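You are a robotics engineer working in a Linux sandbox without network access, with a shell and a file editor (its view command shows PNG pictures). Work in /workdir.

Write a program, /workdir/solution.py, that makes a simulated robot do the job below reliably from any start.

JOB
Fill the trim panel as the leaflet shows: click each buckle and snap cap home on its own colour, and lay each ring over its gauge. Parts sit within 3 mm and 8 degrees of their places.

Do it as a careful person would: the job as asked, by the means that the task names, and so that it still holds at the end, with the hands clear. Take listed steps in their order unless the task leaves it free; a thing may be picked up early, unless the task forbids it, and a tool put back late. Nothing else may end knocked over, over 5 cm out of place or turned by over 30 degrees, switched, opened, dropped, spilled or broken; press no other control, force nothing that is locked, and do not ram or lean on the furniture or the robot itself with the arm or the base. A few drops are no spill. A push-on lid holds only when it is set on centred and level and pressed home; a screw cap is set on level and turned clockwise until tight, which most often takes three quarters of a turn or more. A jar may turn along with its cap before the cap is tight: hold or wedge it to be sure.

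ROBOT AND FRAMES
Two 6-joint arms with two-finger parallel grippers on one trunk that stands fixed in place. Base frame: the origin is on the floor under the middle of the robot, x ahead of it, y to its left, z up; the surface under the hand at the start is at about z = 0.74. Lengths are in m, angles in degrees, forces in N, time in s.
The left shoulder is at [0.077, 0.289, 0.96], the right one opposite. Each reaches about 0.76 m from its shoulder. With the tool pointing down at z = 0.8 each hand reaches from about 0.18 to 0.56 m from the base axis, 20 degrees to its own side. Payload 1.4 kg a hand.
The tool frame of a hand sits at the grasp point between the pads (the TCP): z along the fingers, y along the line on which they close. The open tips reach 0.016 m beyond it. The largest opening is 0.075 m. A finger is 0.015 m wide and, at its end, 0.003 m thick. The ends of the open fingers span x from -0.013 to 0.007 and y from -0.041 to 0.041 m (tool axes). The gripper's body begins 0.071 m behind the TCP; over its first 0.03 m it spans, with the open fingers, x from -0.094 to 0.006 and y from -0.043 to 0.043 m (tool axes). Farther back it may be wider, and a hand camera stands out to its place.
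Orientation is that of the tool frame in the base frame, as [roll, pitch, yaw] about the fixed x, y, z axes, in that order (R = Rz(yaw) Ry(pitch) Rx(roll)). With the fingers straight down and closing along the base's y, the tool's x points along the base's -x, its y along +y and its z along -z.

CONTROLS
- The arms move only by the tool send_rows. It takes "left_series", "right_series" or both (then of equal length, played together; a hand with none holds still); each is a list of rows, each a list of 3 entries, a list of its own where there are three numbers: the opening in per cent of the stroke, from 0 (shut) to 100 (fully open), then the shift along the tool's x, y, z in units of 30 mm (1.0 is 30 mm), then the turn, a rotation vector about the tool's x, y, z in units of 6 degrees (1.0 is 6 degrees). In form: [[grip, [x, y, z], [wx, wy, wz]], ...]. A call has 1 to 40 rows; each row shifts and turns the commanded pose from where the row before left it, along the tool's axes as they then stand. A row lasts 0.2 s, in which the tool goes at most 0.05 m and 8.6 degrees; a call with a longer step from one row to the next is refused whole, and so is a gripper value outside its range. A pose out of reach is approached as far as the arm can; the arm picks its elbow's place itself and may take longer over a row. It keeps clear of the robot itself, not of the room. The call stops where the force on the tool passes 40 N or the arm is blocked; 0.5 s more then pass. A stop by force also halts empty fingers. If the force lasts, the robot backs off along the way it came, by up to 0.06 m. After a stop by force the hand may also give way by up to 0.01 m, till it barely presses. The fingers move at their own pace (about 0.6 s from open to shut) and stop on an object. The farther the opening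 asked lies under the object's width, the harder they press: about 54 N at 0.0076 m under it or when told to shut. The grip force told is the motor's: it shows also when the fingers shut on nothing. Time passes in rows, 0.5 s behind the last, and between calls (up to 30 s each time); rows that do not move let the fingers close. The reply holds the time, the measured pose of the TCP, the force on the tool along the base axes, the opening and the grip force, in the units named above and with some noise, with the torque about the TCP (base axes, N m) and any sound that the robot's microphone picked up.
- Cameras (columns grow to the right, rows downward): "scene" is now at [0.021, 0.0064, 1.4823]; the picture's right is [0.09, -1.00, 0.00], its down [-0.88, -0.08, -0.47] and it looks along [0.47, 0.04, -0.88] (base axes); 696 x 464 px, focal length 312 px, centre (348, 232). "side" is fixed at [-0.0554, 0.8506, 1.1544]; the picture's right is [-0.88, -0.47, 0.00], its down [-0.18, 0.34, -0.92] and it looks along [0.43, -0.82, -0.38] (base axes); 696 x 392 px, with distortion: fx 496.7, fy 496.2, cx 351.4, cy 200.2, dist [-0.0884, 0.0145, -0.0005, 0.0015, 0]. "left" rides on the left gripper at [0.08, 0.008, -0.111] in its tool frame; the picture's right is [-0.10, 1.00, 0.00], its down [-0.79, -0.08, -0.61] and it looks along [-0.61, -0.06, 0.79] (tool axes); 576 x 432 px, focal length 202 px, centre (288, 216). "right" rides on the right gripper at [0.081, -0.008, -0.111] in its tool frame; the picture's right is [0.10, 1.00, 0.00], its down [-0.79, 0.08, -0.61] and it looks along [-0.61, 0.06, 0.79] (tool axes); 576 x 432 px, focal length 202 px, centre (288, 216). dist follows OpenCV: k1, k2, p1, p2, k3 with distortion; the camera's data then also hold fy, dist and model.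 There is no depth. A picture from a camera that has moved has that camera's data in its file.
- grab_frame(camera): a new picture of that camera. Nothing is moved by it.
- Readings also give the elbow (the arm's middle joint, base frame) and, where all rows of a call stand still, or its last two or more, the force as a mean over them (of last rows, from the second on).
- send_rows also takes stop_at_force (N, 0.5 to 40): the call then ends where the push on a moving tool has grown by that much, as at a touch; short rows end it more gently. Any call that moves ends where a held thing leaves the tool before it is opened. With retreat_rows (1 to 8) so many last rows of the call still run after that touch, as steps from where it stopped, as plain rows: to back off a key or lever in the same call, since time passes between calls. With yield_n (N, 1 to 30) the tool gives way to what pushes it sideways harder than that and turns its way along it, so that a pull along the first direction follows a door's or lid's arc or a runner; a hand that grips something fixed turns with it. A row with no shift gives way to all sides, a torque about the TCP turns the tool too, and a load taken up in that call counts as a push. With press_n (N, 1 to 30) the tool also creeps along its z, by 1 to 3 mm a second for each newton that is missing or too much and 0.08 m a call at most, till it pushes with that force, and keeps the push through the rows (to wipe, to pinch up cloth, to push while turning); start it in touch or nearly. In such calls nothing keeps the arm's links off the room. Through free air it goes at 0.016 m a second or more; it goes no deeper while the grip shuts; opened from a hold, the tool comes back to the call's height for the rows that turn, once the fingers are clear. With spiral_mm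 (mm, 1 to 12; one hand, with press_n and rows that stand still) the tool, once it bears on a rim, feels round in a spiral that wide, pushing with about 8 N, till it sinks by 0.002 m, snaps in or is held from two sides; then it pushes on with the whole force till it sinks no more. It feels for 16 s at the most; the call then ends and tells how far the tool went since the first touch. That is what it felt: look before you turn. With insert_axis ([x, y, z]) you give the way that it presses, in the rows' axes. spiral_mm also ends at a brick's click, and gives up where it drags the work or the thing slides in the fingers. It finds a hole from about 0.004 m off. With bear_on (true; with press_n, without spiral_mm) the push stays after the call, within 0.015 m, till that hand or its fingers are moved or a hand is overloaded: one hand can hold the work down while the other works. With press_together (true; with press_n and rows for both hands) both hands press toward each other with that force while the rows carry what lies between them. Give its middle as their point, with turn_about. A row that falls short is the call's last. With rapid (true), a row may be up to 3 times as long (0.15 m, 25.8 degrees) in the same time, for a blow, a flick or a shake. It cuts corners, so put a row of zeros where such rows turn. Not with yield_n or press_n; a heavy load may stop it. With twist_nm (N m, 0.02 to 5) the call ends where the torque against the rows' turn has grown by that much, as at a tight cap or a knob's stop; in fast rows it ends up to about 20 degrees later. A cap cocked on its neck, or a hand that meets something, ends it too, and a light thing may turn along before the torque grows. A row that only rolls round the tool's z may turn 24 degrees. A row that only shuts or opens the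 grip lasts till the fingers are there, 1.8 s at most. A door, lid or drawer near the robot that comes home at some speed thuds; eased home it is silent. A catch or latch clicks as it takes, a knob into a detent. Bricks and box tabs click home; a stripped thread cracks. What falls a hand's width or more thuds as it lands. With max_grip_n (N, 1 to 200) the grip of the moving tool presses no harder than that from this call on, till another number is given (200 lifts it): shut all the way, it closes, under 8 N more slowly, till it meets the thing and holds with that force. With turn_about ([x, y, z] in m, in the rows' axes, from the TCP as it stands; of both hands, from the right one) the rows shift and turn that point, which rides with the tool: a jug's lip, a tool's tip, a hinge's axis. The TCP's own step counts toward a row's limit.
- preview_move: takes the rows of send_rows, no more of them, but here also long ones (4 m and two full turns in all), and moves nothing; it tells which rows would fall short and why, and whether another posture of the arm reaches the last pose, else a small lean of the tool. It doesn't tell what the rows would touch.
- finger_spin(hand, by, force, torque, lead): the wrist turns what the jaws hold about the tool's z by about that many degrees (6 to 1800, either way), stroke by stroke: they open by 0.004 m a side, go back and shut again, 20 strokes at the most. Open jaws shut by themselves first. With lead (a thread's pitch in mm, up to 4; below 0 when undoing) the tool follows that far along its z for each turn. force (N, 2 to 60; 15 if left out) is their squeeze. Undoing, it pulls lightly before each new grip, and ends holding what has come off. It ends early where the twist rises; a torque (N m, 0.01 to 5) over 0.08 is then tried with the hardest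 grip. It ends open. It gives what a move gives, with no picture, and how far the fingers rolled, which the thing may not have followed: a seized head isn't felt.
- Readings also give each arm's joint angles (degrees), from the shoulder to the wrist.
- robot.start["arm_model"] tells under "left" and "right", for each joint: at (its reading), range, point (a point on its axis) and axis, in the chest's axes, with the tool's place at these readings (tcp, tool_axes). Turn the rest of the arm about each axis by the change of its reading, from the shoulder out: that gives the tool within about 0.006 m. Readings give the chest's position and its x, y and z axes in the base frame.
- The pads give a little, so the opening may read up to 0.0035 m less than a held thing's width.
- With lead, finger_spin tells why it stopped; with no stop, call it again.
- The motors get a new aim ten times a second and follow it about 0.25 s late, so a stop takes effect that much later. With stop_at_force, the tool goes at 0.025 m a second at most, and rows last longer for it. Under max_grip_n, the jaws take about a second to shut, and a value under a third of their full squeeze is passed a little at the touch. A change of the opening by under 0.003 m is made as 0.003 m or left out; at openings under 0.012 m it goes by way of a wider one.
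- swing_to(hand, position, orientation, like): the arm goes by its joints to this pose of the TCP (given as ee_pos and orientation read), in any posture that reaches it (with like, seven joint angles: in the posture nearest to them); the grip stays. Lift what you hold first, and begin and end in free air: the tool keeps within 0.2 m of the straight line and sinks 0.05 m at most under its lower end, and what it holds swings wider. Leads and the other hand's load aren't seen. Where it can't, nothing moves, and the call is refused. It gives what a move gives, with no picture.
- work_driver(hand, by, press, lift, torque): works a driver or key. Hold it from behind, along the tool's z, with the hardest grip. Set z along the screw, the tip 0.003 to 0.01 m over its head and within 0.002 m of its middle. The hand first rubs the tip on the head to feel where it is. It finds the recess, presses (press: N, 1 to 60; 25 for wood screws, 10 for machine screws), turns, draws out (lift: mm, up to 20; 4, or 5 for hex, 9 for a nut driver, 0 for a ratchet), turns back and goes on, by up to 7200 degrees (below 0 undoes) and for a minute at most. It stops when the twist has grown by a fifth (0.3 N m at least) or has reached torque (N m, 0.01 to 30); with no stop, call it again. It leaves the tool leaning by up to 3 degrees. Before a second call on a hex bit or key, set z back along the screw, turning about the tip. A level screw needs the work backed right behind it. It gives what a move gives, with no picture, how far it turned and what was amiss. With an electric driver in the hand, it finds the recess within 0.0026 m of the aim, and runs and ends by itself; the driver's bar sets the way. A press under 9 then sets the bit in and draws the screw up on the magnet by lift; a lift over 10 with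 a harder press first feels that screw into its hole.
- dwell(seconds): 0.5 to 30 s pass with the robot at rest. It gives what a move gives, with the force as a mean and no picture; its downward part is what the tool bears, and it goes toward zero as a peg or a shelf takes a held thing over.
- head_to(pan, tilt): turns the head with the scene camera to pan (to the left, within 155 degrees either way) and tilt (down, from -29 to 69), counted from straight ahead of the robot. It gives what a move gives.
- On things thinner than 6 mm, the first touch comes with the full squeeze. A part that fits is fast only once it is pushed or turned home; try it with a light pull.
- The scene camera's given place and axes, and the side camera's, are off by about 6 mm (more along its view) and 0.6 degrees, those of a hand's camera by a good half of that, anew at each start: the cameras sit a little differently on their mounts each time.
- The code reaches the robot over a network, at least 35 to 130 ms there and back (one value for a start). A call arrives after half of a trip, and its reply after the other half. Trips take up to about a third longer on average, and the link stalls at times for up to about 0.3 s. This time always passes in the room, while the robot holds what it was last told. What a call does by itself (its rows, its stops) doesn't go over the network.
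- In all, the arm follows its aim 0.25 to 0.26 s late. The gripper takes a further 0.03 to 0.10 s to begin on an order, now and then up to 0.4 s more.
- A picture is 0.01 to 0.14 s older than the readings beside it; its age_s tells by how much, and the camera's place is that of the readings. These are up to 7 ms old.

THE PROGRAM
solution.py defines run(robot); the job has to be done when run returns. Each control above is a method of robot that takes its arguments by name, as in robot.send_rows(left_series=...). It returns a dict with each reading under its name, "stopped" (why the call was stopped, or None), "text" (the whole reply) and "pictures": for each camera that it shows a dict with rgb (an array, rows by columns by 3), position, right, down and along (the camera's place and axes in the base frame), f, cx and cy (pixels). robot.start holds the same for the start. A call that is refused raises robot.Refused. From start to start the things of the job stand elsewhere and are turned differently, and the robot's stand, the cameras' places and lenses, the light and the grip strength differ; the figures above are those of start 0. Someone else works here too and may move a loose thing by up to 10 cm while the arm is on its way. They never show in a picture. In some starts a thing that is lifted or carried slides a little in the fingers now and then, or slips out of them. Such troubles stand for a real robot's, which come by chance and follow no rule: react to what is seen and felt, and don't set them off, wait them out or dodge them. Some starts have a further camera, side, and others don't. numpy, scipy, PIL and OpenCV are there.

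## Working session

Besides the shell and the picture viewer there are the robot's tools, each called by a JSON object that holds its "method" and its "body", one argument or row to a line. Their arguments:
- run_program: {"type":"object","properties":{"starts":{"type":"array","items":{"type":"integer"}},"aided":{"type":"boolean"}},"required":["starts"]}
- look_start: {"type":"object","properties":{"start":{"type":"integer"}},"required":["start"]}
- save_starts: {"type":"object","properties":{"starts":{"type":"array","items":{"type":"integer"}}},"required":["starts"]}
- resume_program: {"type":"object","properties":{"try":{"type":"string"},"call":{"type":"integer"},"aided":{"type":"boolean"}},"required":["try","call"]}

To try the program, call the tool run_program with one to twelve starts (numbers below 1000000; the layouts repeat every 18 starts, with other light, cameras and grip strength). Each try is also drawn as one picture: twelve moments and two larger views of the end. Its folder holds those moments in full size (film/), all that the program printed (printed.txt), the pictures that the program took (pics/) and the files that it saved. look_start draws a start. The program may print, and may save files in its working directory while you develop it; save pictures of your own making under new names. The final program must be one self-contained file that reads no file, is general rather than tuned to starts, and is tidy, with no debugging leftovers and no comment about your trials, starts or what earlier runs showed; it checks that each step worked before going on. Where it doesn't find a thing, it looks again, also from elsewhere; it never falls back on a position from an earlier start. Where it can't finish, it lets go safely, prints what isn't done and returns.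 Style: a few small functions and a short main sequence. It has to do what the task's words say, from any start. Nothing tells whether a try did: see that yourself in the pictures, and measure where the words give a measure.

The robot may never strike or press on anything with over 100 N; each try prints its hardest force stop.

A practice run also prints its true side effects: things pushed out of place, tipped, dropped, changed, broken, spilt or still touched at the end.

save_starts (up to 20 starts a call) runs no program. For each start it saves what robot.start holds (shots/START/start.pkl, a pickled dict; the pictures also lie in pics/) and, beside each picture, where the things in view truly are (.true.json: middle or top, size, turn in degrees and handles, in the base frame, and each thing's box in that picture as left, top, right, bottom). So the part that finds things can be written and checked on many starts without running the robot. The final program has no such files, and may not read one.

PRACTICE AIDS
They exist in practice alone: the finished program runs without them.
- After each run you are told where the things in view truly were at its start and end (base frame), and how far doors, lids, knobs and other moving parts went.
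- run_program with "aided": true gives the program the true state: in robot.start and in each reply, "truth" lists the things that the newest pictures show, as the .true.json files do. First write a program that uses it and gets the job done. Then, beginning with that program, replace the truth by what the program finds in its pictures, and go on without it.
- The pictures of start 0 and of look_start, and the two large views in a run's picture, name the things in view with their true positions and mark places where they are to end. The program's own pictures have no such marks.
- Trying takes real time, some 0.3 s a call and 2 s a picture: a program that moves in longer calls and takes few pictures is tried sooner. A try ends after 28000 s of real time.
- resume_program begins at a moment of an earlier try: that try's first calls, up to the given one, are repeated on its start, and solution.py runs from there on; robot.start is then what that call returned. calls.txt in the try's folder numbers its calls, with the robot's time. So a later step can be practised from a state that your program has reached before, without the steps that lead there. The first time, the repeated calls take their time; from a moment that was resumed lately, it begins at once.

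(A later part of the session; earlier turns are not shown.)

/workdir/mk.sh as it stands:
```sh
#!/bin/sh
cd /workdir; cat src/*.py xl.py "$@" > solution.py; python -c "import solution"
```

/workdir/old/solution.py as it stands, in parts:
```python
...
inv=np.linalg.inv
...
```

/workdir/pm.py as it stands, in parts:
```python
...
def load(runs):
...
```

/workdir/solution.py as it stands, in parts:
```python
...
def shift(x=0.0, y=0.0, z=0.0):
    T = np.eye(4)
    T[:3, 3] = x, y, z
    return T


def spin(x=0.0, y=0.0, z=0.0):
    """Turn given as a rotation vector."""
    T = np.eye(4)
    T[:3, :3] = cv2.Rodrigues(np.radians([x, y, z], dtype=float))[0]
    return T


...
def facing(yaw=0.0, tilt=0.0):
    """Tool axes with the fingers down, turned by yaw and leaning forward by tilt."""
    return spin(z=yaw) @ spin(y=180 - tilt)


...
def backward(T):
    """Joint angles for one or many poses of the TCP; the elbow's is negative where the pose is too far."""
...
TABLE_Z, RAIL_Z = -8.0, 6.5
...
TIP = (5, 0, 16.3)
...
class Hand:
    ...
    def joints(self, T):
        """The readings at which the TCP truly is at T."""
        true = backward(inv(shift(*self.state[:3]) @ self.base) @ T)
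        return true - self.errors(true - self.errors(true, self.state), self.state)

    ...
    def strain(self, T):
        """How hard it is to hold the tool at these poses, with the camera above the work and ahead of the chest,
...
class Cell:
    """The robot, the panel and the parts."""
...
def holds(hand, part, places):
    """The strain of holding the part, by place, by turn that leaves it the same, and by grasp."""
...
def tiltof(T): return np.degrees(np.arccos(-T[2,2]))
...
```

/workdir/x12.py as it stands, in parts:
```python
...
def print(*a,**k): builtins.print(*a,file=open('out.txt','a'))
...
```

```bash
cd /workdir; cat re2.py; echo ------; cat re1.py; echo -----; cat rs.py; echo ----; cat vp.py; echo ----; cat pl.py; ls runs | tail -20
```

```text
from re1 import *
for r,z in ((2.5,3.7),(2.2,3.7),(2.2,4.1)):
    evaluate(lambda s:model(s,dome(r)+(0,z-2.5)),('round','D','triangle','oval'),'dome r%.1f z%.1f'%(r,z))
evaluate(lambda s:model(s,dome(2.3)+(0,3.8-2.5)),('round','D','triangle','oval'),'dome offs',(-3,3))
------
from solution import *
import solution as so, collections
S=pickle.load(open('ringset.pkl','rb'))
def true_pose(s):
    z=s['c'][2]-2.8
    if s['l']['held'] is None: z=min((6.5,-8,0),key=lambda v:abs(v-z))
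    return shift(*s['c'][:2],z)@spin(z=s['yaw'])@shift(-dict(triangle=4.3).get(s['shape'],0))
def view_of(s):
    l=s['l']; v=View(l['pic'],l['pose'])
    for line in finger_lines(l['width']): v.hide(apply(inv(l['mount']),line),3)
    v.hidden[280:,130:460]=1; return v
def dome(r=2.5,k=1.0):
    d=np.radians(np.linspace(-85,85,8)); h=np.sin(np.pi/4+d/2); hp=0.5*np.cos(np.pi/4+d/2)
    P=r*np.c_[h*np.cos(d)-hp*np.sin(d),h*np.sin(d)+hp*np.cos(d)]
    return k*P+(1-k)*r*np.c_[np.cos(d),np.sin(d)]+(0,2.5)
def model(shape,profile,paint=None,out='tray'):
    line=RING_LINES[shape]; return joined([edges(side,3.2,profile,paint or RING_PAINTS[shape],out) for side in (line,line[::-1])])
def evaluate(make,shapes,tag,offs=(0,)):
    res=collections.defaultdict(list)
    for s in S:
        if s['tilt']>1 or s['shape'] not in shapes: continue
        if 'v' not in s: s['v']=view_of(s)
        v=s['v']; T=true_pose(s); m=make(s['shape']); held=s['l']['held'] is not None
        d=T[:3,3]-v.pose[:3,3]; el=np.degrees(np.arctan2(-d[2],norm(d[:2]))); F=spin(z=np.degrees(np.arctan2(d[1],d[0])))
        for o in offs:
            T0=shift(*(o*F[:3,0]))@T
            cov=doubt(2.5,1,1,1,3,4 if s['shape']!='round' else .01) if held else doubt(3,3,.5,.3,.3,3 if s['shape']!='round' else .01)
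            A=inv(T0)@shift(*T0[:3,3])@F; cov=carried(cov,inv(A)) if held else cov
            pose,_,share=so._align(v,m,inv(v.pose)@T0,cov)
            e=F[:3,:3].T@((v.pose@pose)[:3,3]-T[:3,3]); res[(s['shape'],'held' if held else 'home' if abs(T[2,3])<.1 else 'lying','lo' if el<28 else 'hi')].append(np.r_[e,100*share])
    print(tag)
    for k in sorted(res): a=np.array(res[k]); print('   %-26s n%3d'%(' '.join(k),len(a)),'mean',a.mean(0),'sd',a.std(0)[:3])
if __name__=='__main__':
    evaluate(ring_model,GAUGES,'old')
    evaluate(lambda s:model(s,dome()),('round','D','triangle','oval'),'dome')
-----
# ring samples with truth -> ringset.pkl
from solution import *
names=dict(round='round ring',D='d-shaped ring',square='square ring',triangle='triangle ring',oval='oval ring')
def panel_truth(L):
    best=None
    for l in L[::-1]:
        ts=[t for t in (l['pic'].get('truth') or []) if t['name']=='snap cap' and abs(t['centre'][2]-0.756)<0.0011]
        if len(ts)==5:
            P=1000*np.array(sorted([t['centre'][:2] for t in ts],key=lambda p:-p[1])); d=np.polyfit(P[:,1],P[:,0],1)
            yaw=-np.degrees(np.arctan(d[0])); return shift(*P.mean(0),748)@spin(z=yaw)@shift(-18.4,-66.1*0.5)
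if __name__=='__main__':
  S=[]
  for run in sys.argv[1:] if 0 else __import__('sys').argv[1:]:
    _,L,M=pickle.load(open('runs/%s/log.pkl'%run,'rb')); P=panel_truth(L); print(run,flat(P))
    rings={s:Ring(s) for s in GAUGES}; first=[i for i,l in enumerate(L) if len([t for t in l['pic']['truth'] or [] if t['name']=='snap cap' and abs(t['centre'][2]-0.756)<0.0011])==5][0]
    for i,l in enumerate(L):
        if i<first+5 or not l['aligns'] or not l['fits']: continue
        E=l['pose']@l['aligns'][-1][2]
        for s,n in names.items():
            for t in l['pic']['truth']:
                if t['name']==n:
                    c=apply(inv(P),1000*np.array(t['centre']))
                    if norm(c[:2]-E[:2,3])<12 and l['fits'][0][2]>0.7:
                        S.append(dict(run=run,i=i,shape=s,c=c,yaw=t['yaw']+90-heading(P),tilt=t['tilt'],l=l,E=E))
  pickle.dump(S,open('ringset.pkl','wb')); print(len(S))
  for s in S[::6]: print(s['run'],s['i'],s['shape'],s['c'],'%.0f'%s['yaw'],s['tilt'],flat(s['E']),s['l']['held'] is not None)
----
from solution import *
import sys
# vp.py RUN "[idx]" part-index [zoom]  : crop round last align (or whole picture if zoom=0)
_,L,M=pickle.load(open('runs/%s/log.pkl'%sys.argv[1],'rb')); parts=[*map(Tongue, SOCKETS), *map(Cap, STUDS), *map(Ring, GAUGES)]
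ims=[]; Z=int(sys.argv[3]) if len(sys.argv)>3 else 0
for it in eval(sys.argv[2]):
    i,p,k=(list(it)+[-1])[:3] if isinstance(it,tuple) else (it,None,-1)
    l=L[i]; im=l['pic']['rgb'][...,::-1].copy(); v=View(l['pic'],l['pose'])
    if Z and l['aligns']:
        T=l['aligns'][k][2]; c=v.pixels(T[:3,3]); h=int(180/Z); c=np.clip(c,h,np.array([576,432])-h).astype(int)
        a=cv2.resize(im[c[1]-h:c[1]+h,c[0]-h:c[0]+h],(360,360),interpolation=cv2.INTER_CUBIC); b=a.copy()
        if p is not None:
            for u in silhouette(v,parts[p].model,T)[1]: cv2.circle(b,tuple(np.round((u-c+h+.5)*180/h-.5).astype(int)),1,(255,0,255),-1)
        im=np.vstack([a,b])
    cv2.putText(im,str(i),(4,18),0,.6,(255,255,0),2); ims.append(im)
n=min(5 if Z else 3,len(ims)); ims+=[ims[0]*0]*(-len(ims)%n); cv2.imwrite('v/a.png',np.vstack([np.hstack(ims[i:i+n]) for i in range(0,len(ims),n)]))
----
from sc import *
plan0=plan.__closure__[2].cell_contents
import json,sys
SC={int(n.split('start')[1])%18:g for n,g in scenes()}
PC={0:(446,50),1:(545,-109),2:(447,-42),3:(490,-7),4:(497,44),5:(540,-47),6:(598,-50),7:(500,48),8:(606,-37),9:(598,-96),10:(495,6),11:(510,-53),12:(460,41),13:(596,-61),14:(491,53),15:(600,45),16:(548,110),17:(505,58)}
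class R: pass

for n in sorted(SC) if len(sys.argv)<2 else map(int,sys.argv[1:]):
    r=R(); r.start=pickle.load(open('shots/%d/start.pkl'%n,'rb')); cell=Cell(r); g=SC[n]
    pic=g['pictures']['scene']; P=find_panel(pic); cell.panel=P; cell.scene=View(pic,inv(P)@camera_pose(pic))
    for h in cell.hands: h.base=inv(shift(*PC[n],748))@h.base
    T=names(g['truth']); out=[]; t0=time.time()
    for p in cell.parts:
        c=cell.candidates(cell.scene,p,TABLE,2); t=T.get(p.name.replace('buckle','tongue')); p.pose=c[0][1]; bad=''
        if t:
            xy=1000*np.array(t['centre'][:2])-PC[n]
            if norm(xy-p.pose[:2,3])>22: bad='!!%d'%norm(xy-p.pose[:2,3]); p.pose=shift(*xy,p.levels[0])@spin(z=t['yaw']+90)
        s=p.name[:3]+p.name.split()[1][0]+bad+':'
        for _ in range(3):
            m=plan0(cell,p)
            if m.start is None: s+='FAR%d'%m.hand.distance(p.pose); break
            s+='%s%d/%d'%(m.hand.side[0],tiltof(m.grasp.tool),m.cost)
            if m.final: break
            p.pose=m.end; s+='>(%d,%d)'%tuple(m.end[:2,3])
        out.append(s)
    print(n,'%.0fs'%(time.time()-t0),' '.join(out))
021_start0
022_start0
023_start0
024_start0
025_start0
026_start0
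027_start1
027_start13
027_start8
028_start1
029_start0
029_start1
029_start13
029_start8
030_start0
030_start1
030_start13
030_start15
030_start8
030_start9
```

```bash
cd /workdir; ls runs/027_start1 runs/027_start13 | head -60; ls shots; python - <<'E'
import cv2,numpy as np,glob
ims=[]
for n in (1,13,15):
    f=sorted(glob.glob('shots/%d/pics/*scene.png'%n))[0]; ims.append(cv2.resize(cv2.imread(f)[20:300,100:600],None,fx=2,fy=2,interpolation=cv2.INTER_CUBIC))
cv2.imwrite('v/a.png',np.vstack(ims))
E
```

```text
runs/027_start1:
calls.txt
ck0026.pkl
ck0058.pkl
ck0120.pkl
ck0172.pkl
ck0264.pkl
ck0342.pkl
ck0408.pkl
ck0443.pkl
ck0470.pkl
ck0506.pkl
ck0520.pkl
ck0542.pkl
ck0589.pkl
ck0697.pkl
ck0744.pkl
ck0780.pkl
ck0837.pkl
ck0862.pkl
ck0891.pkl
ck0939.pkl
ck0987.pkl
ck1018.pkl
ck1061.pkl
ck1096.pkl
ck1121.pkl
ck1137.pkl
ck1151.pkl
ck1172.pkl
ck1228.pkl
ck1236.pkl
ck1347.pkl
ck1355.pkl
ck1363.pkl
ck1371.pkl
ck1398.pkl
ck1406.pkl
ck1449.pkl
ck1496.pkl
ck1504.pkl
ck1512.pkl
ck1520.pkl
ck1528.pkl
ck1530.pkl
ck1587.pkl
ck1595.pkl
ck1603.pkl
ck1611.pkl
ck1613.pkl
ck1621.pkl
ck1665.pkl
ck1673.pkl
ck1725.pkl
ck1780.pkl
ck1834.pkl
ck1836.pkl
ck1988.pkl
ck2081.pkl
ck2089.pkl
0
1
10
11
12
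13
14
15
16
17
2
3
4
5
6
7
8
9
```

View /workdir/v/a.png

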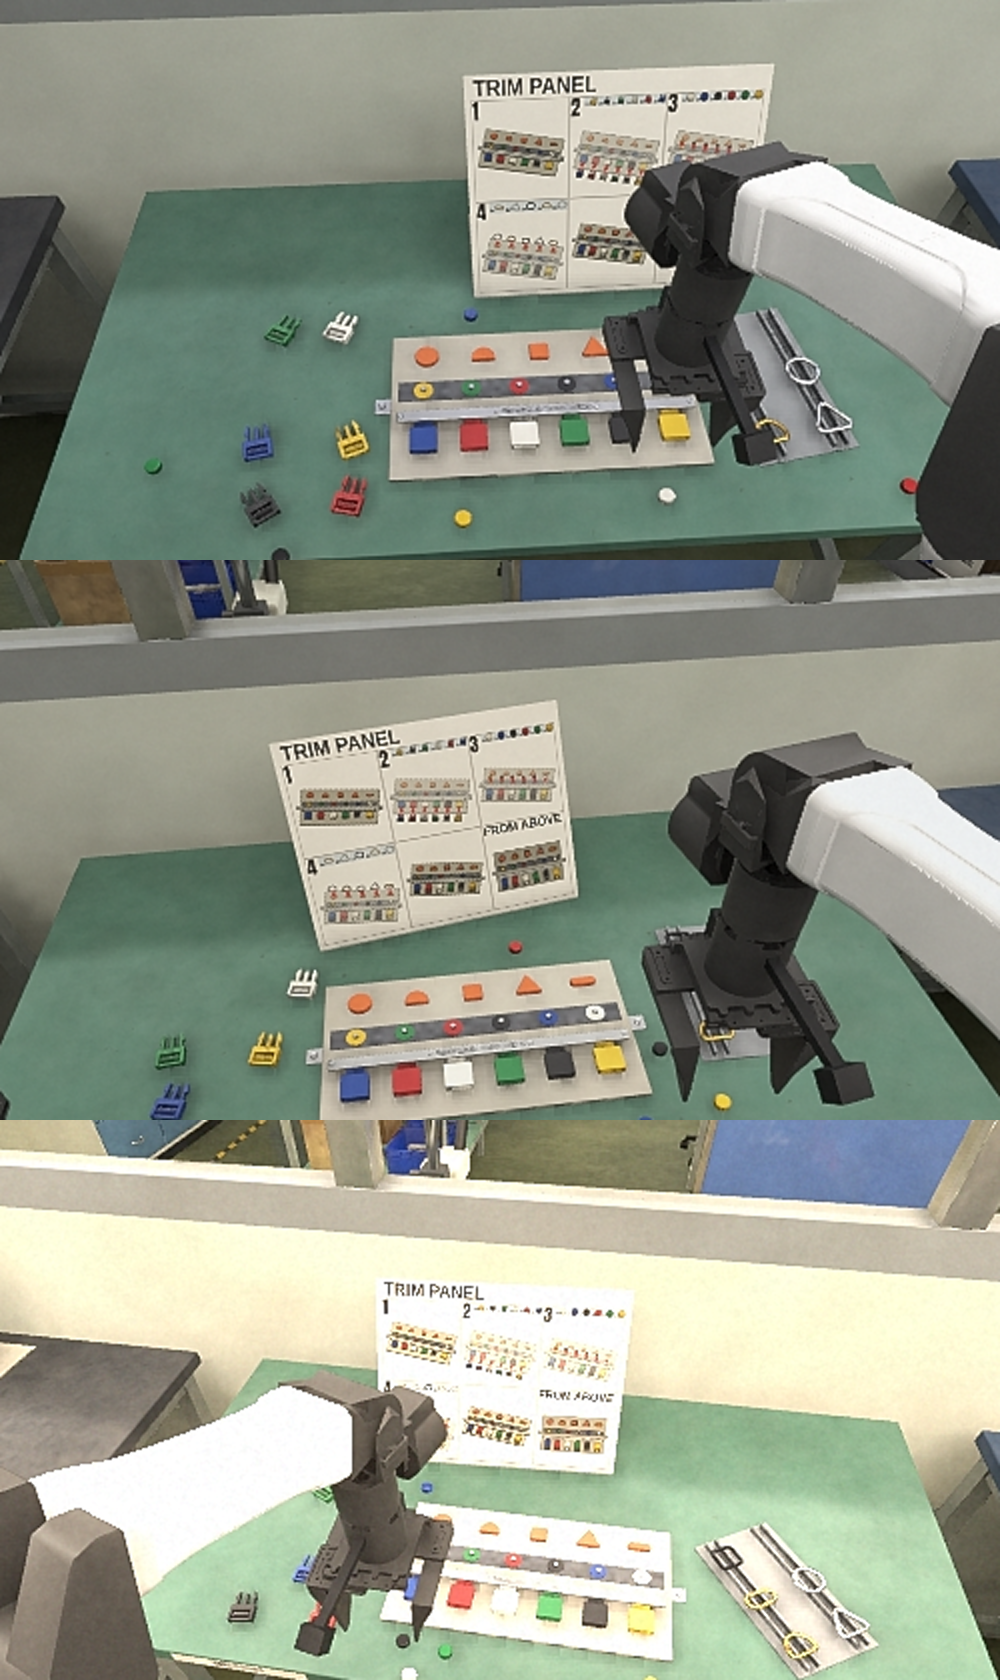

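```bash
cd /workdir; grep -n -B3 -A2 dragged runs/027_start1/printed.txt runs/027_start13/printed.txt runs/027_start8/printed.txt | cut -c1-200; cat vm.py; cat vb.py
```

```text
runs/027_start1/printed.txt-134-== blue cap call 837
runs/027_start1/printed.txt-135-    locate True [159.3  95.2  -8.4  -0. ] 126:95/100,96,100 80/33/19 60/36
runs/027_start1/printed.txt-136-    plan right cost 245 tilt 50 DRAG
runs/027_start1/printed.txt:137:    dragged from [158.4  94.9  -8.1  -0. ] 127:20/100 128:21/100 129:20/100
runs/027_start1/printed.txt-138-== blue cap call 862
runs/027_start1/printed.txt-139-    locate True [159.5  94.   -8.4  -0. ] 130:93/100,100,100 80/33/18 61/36
runs/027_start1/printed.txt-140-    plan right cost 244 tilt 50 DRAG
runs/027_start1/printed.txt:141:    dragged from [158.9  93.7  -8.1  -0. ] 131:19/100 132:21/100 133:20/100
runs/027_start1/printed.txt-142-== blue cap call 891
runs/027_start1/printed.txt-143-    locate True [159.7  92.9  -8.4  -0. ] 134:96/100,100,100 81/32/21 60/45
runs/027_start1/printed.txt-144-    plan right cost 241 tilt 50 DRAG
runs/027_start1/printed.txt:145:    dragged from [158.2  93.4  -8.1  -0. ] 135:18/100 136:18/100 137:19/100
runs/027_start1/printed.txt-146-== blue cap call 939
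runs/027_start1/printed.txt-147-    locate True [159.9  92.2  -8.4  -0. ] 138:95/100,100,100 82/31/22 60/49
runs/027_start1/printed.txt-148-    plan right cost 240 tilt 50 DRAG
runs/027_start1/printed.txt:149:    dragged from [157.3  94.4  -8.   -0. ] 139:18/100 140:16/100 141:19/100
runs/027_start1/printed.txt-150-== blue cap call 987
runs/027_start1/printed.txt-151-    locate True [152.5 -16.5  -8.3  -0. ] 142:95/100,100,100 81/32/17 64/18
--
runs/027_start13/printed.txt-161-== red cap call 737
runs/027_start13/printed.txt-162-    locate True [163.7 -74.2  -8.1  -0. ] 117:94/100,100,46,67,100 80/30 60/35/32
runs/027_start13/printed.txt-163-    plan right cost 318 tilt 50 DRAG
runs/027_start13/printed.txt:164:    dragged from [165.8 -72.5  -8.2  -0. ] 118:22/100 119:23/100 120:18/100
runs/027_start13/printed.txt-165-== red cap call 762
runs/027_start13/printed.txt-166-    locate True [163.7 -75.5  -8.1  -0. ] 121:93/100,100,46,67,100 79/29 61/34/30
runs/027_start13/printed.txt-167-    plan right cost 317 tilt 50 DRAG
runs/027_start13/printed.txt:168:    dragged from [163.2 -74.8  -8.   -0. ] 122:23/100 123:23/100 124:20/100
runs/027_start13/printed.txt-169-== red cap call 793
runs/027_start13/printed.txt-170-    locate True [ 145.6 -147.7   -8.6   -0. ] 125:96/71,67,92,89 82/30 60/40/34
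--
runs/027_start8/printed.txt-26-== white buckle call 171
runs/027_start8/printed.txt-27-    locate True [153.  262.8  -8.  -18.9] 31:92/94,79,40,20,94 65/46/35 59/43/19
runs/027_start8/printed.txt-28-    plan left cost 139 tilt 48 DRAG
runs/027_start8/printed.txt:29:    dragged from [152.8 262.3  -8.1 -19.8] 32:0/92 33:0/91
runs/027_start8/printed.txt-30-== white buckle call 196
runs/027_start8/printed.txt-31-    locate True [ 74.7 263.3  -7.9  -6.7] 34:89/94,36,33,34,94 72/49/34 61/42/29
from solution import *
import sys
_,L,M=pickle.load(open('runs/%s/log.pkl'%sys.argv[1],'rb')); a,b=int(sys.argv[2]),int(sys.argv[3])
f=lambda v:' '.join('%6.2f'%x for x in v)
for m in M:
    if a<=m['nlog']<=b: print(m['nlog'],'n%-2d'%m['n'],'dq',f(m['q']-m['q0']),'| lag',f(m['aim']-m['q']),'| tip',' '.join('%.1f'%x for x in apply(m['pose'],TIP)),'w%.0f'%(1000*m['reply'][m['side']+'_width']))
print(m['q'])
from solution import *
import sys
# held part's pose per move relative to goal
_,L,M=pickle.load(open('runs/%s/log.pkl'%sys.argv[1],'rb')); a,b,p=map(int,sys.argv[2:5])
parts=[*map(Tongue, SOCKETS), *map(Cap, STUDS), *map(Ring, GAUGES)]; part=parts[p]
f=lambda v:' '.join('%5.1f'%x for x in v)
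for m in M:
    if a<=m['call']<=b:
        l=L[m['nlog']-1]
        if l['held'] is None: continue
        held=l['mount']@l['aligns'][-1][2]
        o=min((untwist(inv(part.goal@A)@m['pose']@held) for A in part.alike),key=lambda v:abs(v[5]))
        print(m['call'],m['nlog'],'n%-2d'%m['n'],'off',f(o),'| lag',f(m['aim']-m['q']),'| tipz %.1f'%apply(m['pose'],TIP)[2],'w%.1f'%(1000*m['reply'][m['side']+'_width']),'F',f(m['reply'][m['side']+'_wrist_force']))
```

```bash
cd /workdir; ./mk.sh; cat vq.py; python vq.py 027_start1 "[(127,10),(129,10),(141,10)]"; python vm.py 027_start1 128 130 | tail -22; python vm.py 027_start1 142 142 | tail -12
```

```text
from solution import *
import sys
# whole picture with panel model overlay
_,L,M=pickle.load(open('runs/%s/log.pkl'%sys.argv[1],'rb')); out=[]; parts=[*map(Tongue, SOCKETS), *map(Cap, STUDS), *map(Ring, GAUGES)]
for it in eval(sys.argv[2]):
    i,p=it if isinstance(it,tuple) else (it,None)
    l=L[i]; v=View(l['pic'],l['pose']); im=cv2.resize(l['pic']['rgb'][:300,:,::-1],None,fx=2.5,fy=2.5,interpolation=cv2.INTER_CUBIC)
    for m,T,c in [(PANEL,inv(l['pose']),(255,0,255))]+([(parts[p].model,l['aligns'][-1][2],(0,255,255))] if p is not None else []):
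        for u in silhouette(v,m,T)[1]:
            if abs(u).max()<2000: cv2.circle(im,tuple(np.round((u+.5)*2.5-.5).astype(int)),1,c,-1)
    cv2.putText(im,str(i),(4,18),0,.6,(255,255,0),2); out.append(im)
cv2.imwrite('v/a.png',np.vstack(out))
128 n2  dq   0.19  -0.01  -0.15   0.37  -0.91  -0.00 | lag  -0.19  -0.04  -0.15   0.44   0.23   0.00 | tip 162.6 96.6 6.2 w0
128 n2  dq  -0.11  -0.03   0.05   0.73  -0.08   0.00 | lag  -0.08  -0.01  -0.20   0.15   0.08  -0.00 | tip 160.9 95.9 3.4 w0
129 n2  dq   0.15  -0.04  -0.01  -0.50   0.09  -0.00 | lag  -0.15  -0.01  -0.29  -0.48  -0.09   0.00 | tip 161.5 96.7 5.1 w0
129 n2  dq  -0.06   0.02   0.03  -0.58  -0.08   0.00 | lag  -0.10  -0.02  -0.32  -0.13   0.08  -0.00 | tip 162.9 96.6 6.8 w0
130 n1  dq   0.01   0.62  -0.06  -0.33  -0.03  -0.01 | lag  -0.01   2.24  -0.24   0.33   0.03   0.01 | tip 162.0 96.3 1.3 w0
130 n1  dq   0.05   0.03  -0.01  -0.01   0.08  -0.00 | lag  -0.05   2.50  -0.29   0.01  -0.08   0.00 | tip 161.7 96.7 1.2 w0
130 n1  dq  -0.03   0.47  -0.65  -0.17   0.03   0.00 | lag   0.03   2.18   0.35   0.17  -0.03  -0.00 | tip 163.4 97.2 1.0 w0
130 n1  dq  -0.03   0.02  -0.00  -0.10   0.00  -0.00 | lag   0.03   2.49  -0.30   0.10  -0.00   0.00 | tip 163.7 96.9 1.1 w0
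130 n1  dq  -0.02   0.16  -0.00  -0.50  -0.09  -0.00 | lag   0.02   2.48  -0.30   0.50   0.09   0.00 | tip 164.2 97.3 1.0 w0
130 n1  dq   0.03   0.03  -0.04  -0.02   0.07  -0.00 | lag  -0.03   2.60  -0.26   0.02  -0.07   0.00 | tip 164.3 97.5 1.2 w0
130 n31 dq  -7.74  -8.98  20.92 -10.39  -1.58  -0.10 | lag  -1.48  -1.15   1.51   2.12   2.67   0.77 | tip 154.1 -1.9 -8.6 w0
130 n4  dq  -0.14  -4.02   0.03  -0.09   0.20  -0.10 | lag   0.14  -2.10  -0.33   0.09  -0.20   0.10 | tip 167.3 1.6 36.7 w0
130 n2  dq   0.04  -2.00  -0.02   0.09   0.21  -0.00 | lag  -0.04  -2.27  -0.28  -0.09  -0.21   0.00 | tip 172.5 3.5 59.7 w0
130 n16 dq -84.16 -62.94  41.40  84.47  -2.31  85.50 | lag  -0.10  -1.09   1.42   0.43  -0.45   0.90 | tip -383.4 -389.1 156.0 w0
130 n27 dq  87.47  55.00 -53.44 -42.16  -0.54   2.01 | lag  -0.19   2.06  -2.34  -0.50   0.52   0.33 | tip 65.4 58.5 61.9 w75
130 n2  dq  -0.62   2.09  -1.38  -0.08   0.30  -0.10 | lag  -0.37   1.18  -0.96   0.13   0.76  -0.57 | tip 69.2 55.0 49.5 w75
[-61.6  -0.4 105.2  74.6   0.3   0.7]
142 n1  dq  -0.11   0.39  -0.54  -0.12  -0.10  -0.00 | lag   0.11   2.15   0.24   0.12   0.10   0.00 | tip 164.5 94.7 0.7 w0
142 n1  dq   0.06   0.25  -0.42  -0.00   0.12  -0.00 | lag  -0.06   2.25   0.12   0.00  -0.12   0.00 | tip 165.1 95.9 0.8 w0
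142 n1  dq  -0.03   0.64  -1.08  -0.09  -0.02   0.00 | lag   0.03   1.87   0.78   0.09   0.02  -0.00 | tip 167.7 97.0 1.4 w0
142 n1  dq  -0.04   0.78  -1.17   0.02  -0.08   0.00 | lag   0.04   1.77   0.87  -0.02   0.08  -0.00 | tip 169.9 97.9 0.7 w0
142 n1  dq   0.05   1.06  -1.43  -0.13   0.07  -0.10 | lag  -0.05   1.45   1.13   0.13  -0.07   0.10 | tip 172.1 99.6 -0.9 w0
142 n32 dq  -8.05 -12.13  28.54 -17.77   1.43  -2.50 | lag  -0.61  -0.63   2.03   2.23   1.21   0.27 | tip 161.9 -16.8 0.3 w0
142 n3  dq  -0.00  -3.20   0.05   0.18  -0.01  -0.10 | lag   0.00  -2.11  -0.35  -0.18   0.01   0.10 | tip 171.6 -13.0 36.2 w0
142 n2  dq   0.00  -1.96  -0.05   0.02   0.00   0.00 | lag  -0.00  -2.36  -0.25  -0.02  -0.00  -0.00 | tip 177.0 -11.0 58.9 w0
142 n16 dq -82.21 -64.30  42.58  84.75  -3.19  86.29 | lag  -1.09  -0.19   0.51   0.43  -0.76   0.00 | tip -382.2 -383.8 155.9 w0
142 n24 dq  77.90  55.95 -54.02 -42.17  -0.71   0.60 | lag  -0.04   1.99  -2.50  -0.61   0.51   0.24 | tip 96.2 -27.3 59.9 w75
142 n2  dq  -0.52   1.30  -0.51  -0.01   0.31   0.10 | lag  -0.31   1.89  -1.99  -0.05   0.75   0.64 | tip 96.4 -31.1 49.9 w75
[-61.6  -0.4 105.2  74.6   0.3   0.7]
```

View /workdir/v/a.png

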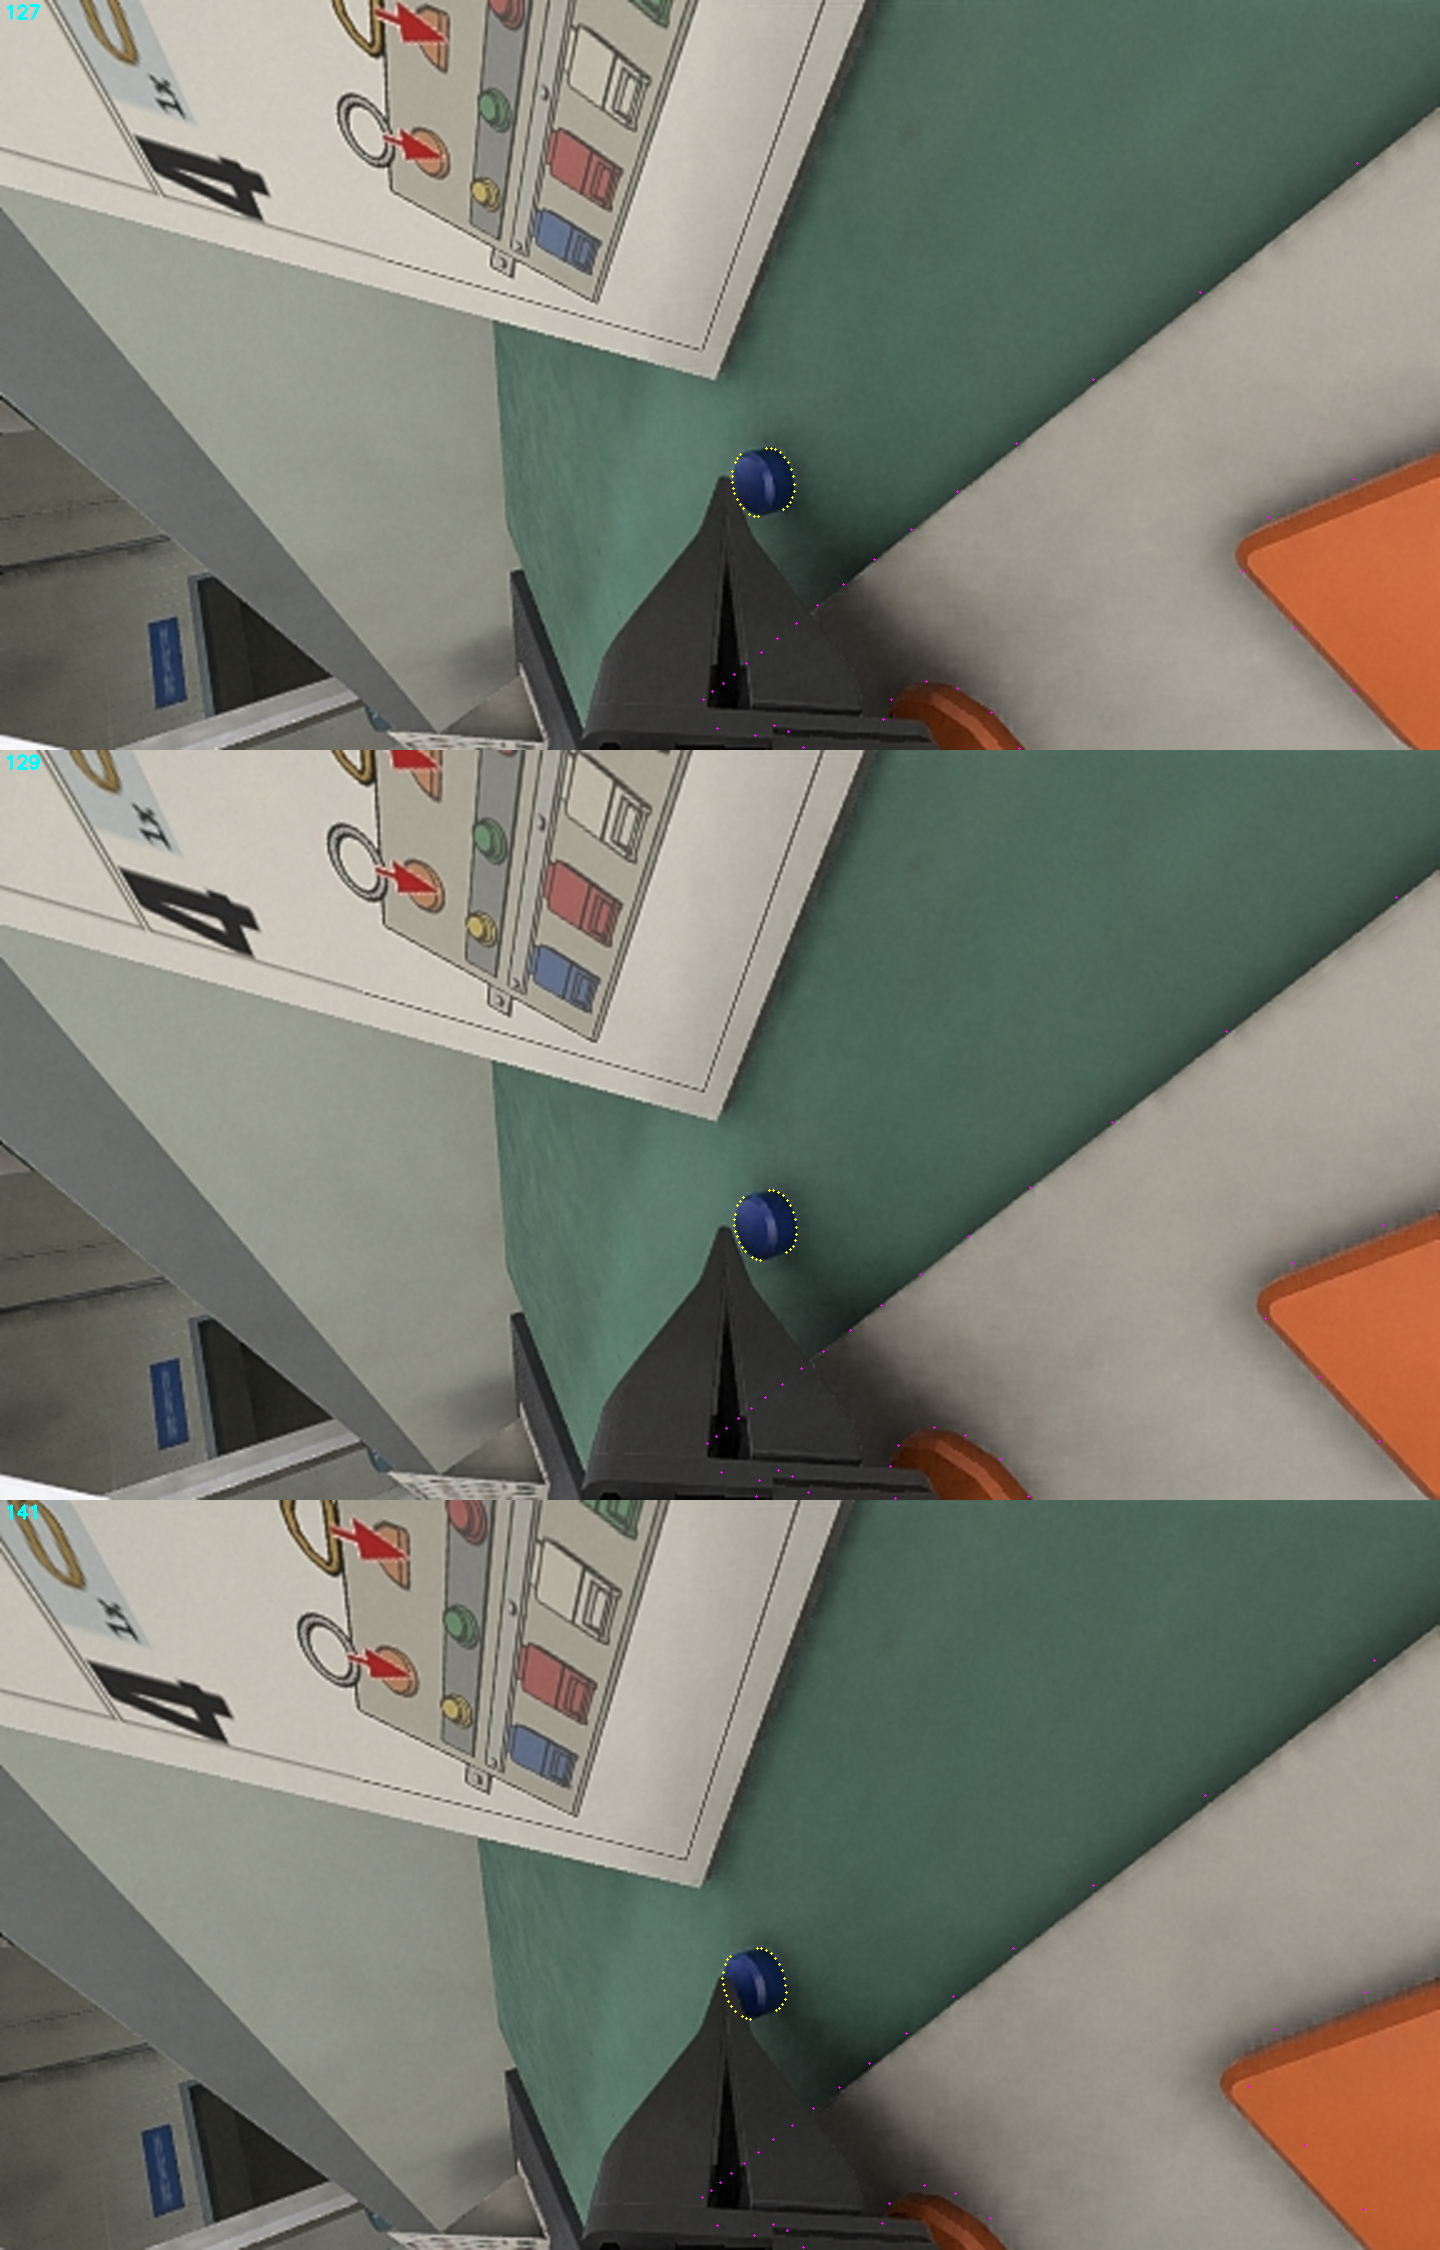

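```bash
cd /workdir; sed -n 169,182p runs/027_start13/printed.txt | cut -c1-180; cat > t.py <<'E'
from solution import *
class R: pass
r=R(); r.start=pickle.load(open('shots/13/start.pkl','rb')); cell=Cell(r); h=cell.hands[1]
h.base=inv(shift(596,-61,748))@h.base; cap=cell.parts[8]
for d in range(660,720,5):
    P=shift(h.base[0,3]+d,h.base[1,3],TABLE_Z); c=holds(h,cap,P[None])[0]; k=np.unravel_index(c.argmin(),c.shape); q=h.joints(P@cap.alike[k[0]]@cap.grasps[k[1]].tool)
    print(d,'%.0f'%c.min(),'tilt %.0f'%tiltof(cap.grasps[k[1]].tool),q)
for tilt in (35,40,45,50,54,57,60,64):
  for roll in (90,):
    best=None
    for d in range(660,780,2):
        T=shift(h.base[0,3]+d,h.base[1,3],0)@facing(0,tilt)@spin(z=-roll)@shift(*-np.array(TIP))
        q=backward(inv(h.base)@T)
        if q[2]>16: best=(d,q,h.strain(T),(T@h.given_mount)[2,3])
    print(tilt,roll,best)
E
python t.py
```

```text
== red cap call 793
    locate True [ 145.6 -147.7   -8.6   -0. ] 125:96/71,67,92,89 82/30 60/40/34
    plan right cost 32 tilt 48 [-161. -140.   -8.   15.]
    pick True w 18.4/19.5 [-0.9  0.  -2.   0.   1.3  0. ] 126:88/60 127:78/75
    put [-161.3 -140.6   -9.1   15.1]
== red cap call 824
    locate True [-164.1 -141.8   -8.1   -0. ] 128:95/92,92 84/30 78
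    plan right cost 5 tilt 36 final
    pick True w 18.4/19.5 [-0.5  0.   0.3  0.   0.3  0. ] 129:84/100 130:80/100
    lined True w 18.4 slip [-0.3  0.3 -0.2 -0.   0.4  0. ] aim [-0.2  0.2  0.   0.   0.2  0.1] 131:89/88 132:90/82 133:87/88 T[612, -18, 760] y-44.0 t0
    off [-0.5  0.2 -1.   0.   0.4  0.1] tip 3.4
    press True 2
== black cap call 856
    locate True [ -48.2 -239.4   -8.2   -0. ] 134:96/89,64,55,68,85 77/60/35 75/55/37
660 4 tilt 48 [ 0.  70.6 40.3 19.2 -0.   0. ]
665 5 tilt 48 [ 0.  72.2 37.  20.9 -0.   0. ]
670 6 tilt 48 [ 0.  73.9 33.5 22.8 -0.   0. ]
675 8 tilt 48 [ 0.  75.8 29.5 24.8 -0.   0. ]
680 11 tilt 48 [ 0.  78.  24.9 27.2 -0.   0. ]
685 14 tilt 48 [ 0.  79.  22.8 28.2 -0.   0. ]
690 18 tilt 48 [ 0.  82.  16.6 31.4 -0.   0. ]
695 126 tilt 50 [ 0.  81.5 19.  27.5 -0.   0. ]
700 135 tilt 50 [ 0.  85.4 11.  31.6 -0.   0. ]
705 221 tilt 50 [  0.   96.4 -11.5  43.1  -0.    0. ]
710 257 tilt 50 [  0.  100.5 -20.   47.5  -0.    0. ]
715 282 tilt 50 [  0.  103.3 -25.8  50.5  -0.    0. ]
35 90 (676, array([  4.9,  82.2,  16.3,  46.6,   2.8, -86. ]), np.float64(11.915058512741341), np.float64(109.58402608806182))
40 90 (692, array([  4.9,  82.7,  18.6,  38.9,   3.1, -86.3]), np.float64(10.744919415267201), np.float64(103.33208567465294))
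45 90 (708, array([  4.8,  84.5,  18.4,  32.3,   3.4, -86.6]), np.float64(10.865333790778283), np.float64(96.29372569564077))
50 90 (722, array([  4.8,  86.4,  18.2,  25.5,   3.7, -86.9]), np.float64(10.958226279889486), np.float64(88.52251232034348))
54 90 (732, array([  4.8,  88.3,  17.6,  20.2,   3.9, -87.2]), np.float64(11.306477919873293), np.float64(81.81745557816166))
57 90 (738, array([  4.8,  89.4,  17.8,  15.9,   4. , -87.4]), np.float64(11.258554468960163), np.float64(76.52521655062866))
60 90 (744, array([  4.8,  91.3,  16.7,  12.1,   4.1, -87.6]), np.float64(12.013171452741254), np.float64(71.02322722373295))
64 90 (748, array([  4.8,  92. ,  18.9,   5.2,   4.3, -87.9]), np.float64(10.990170895988902), np.float64(63.387106061347104))
```

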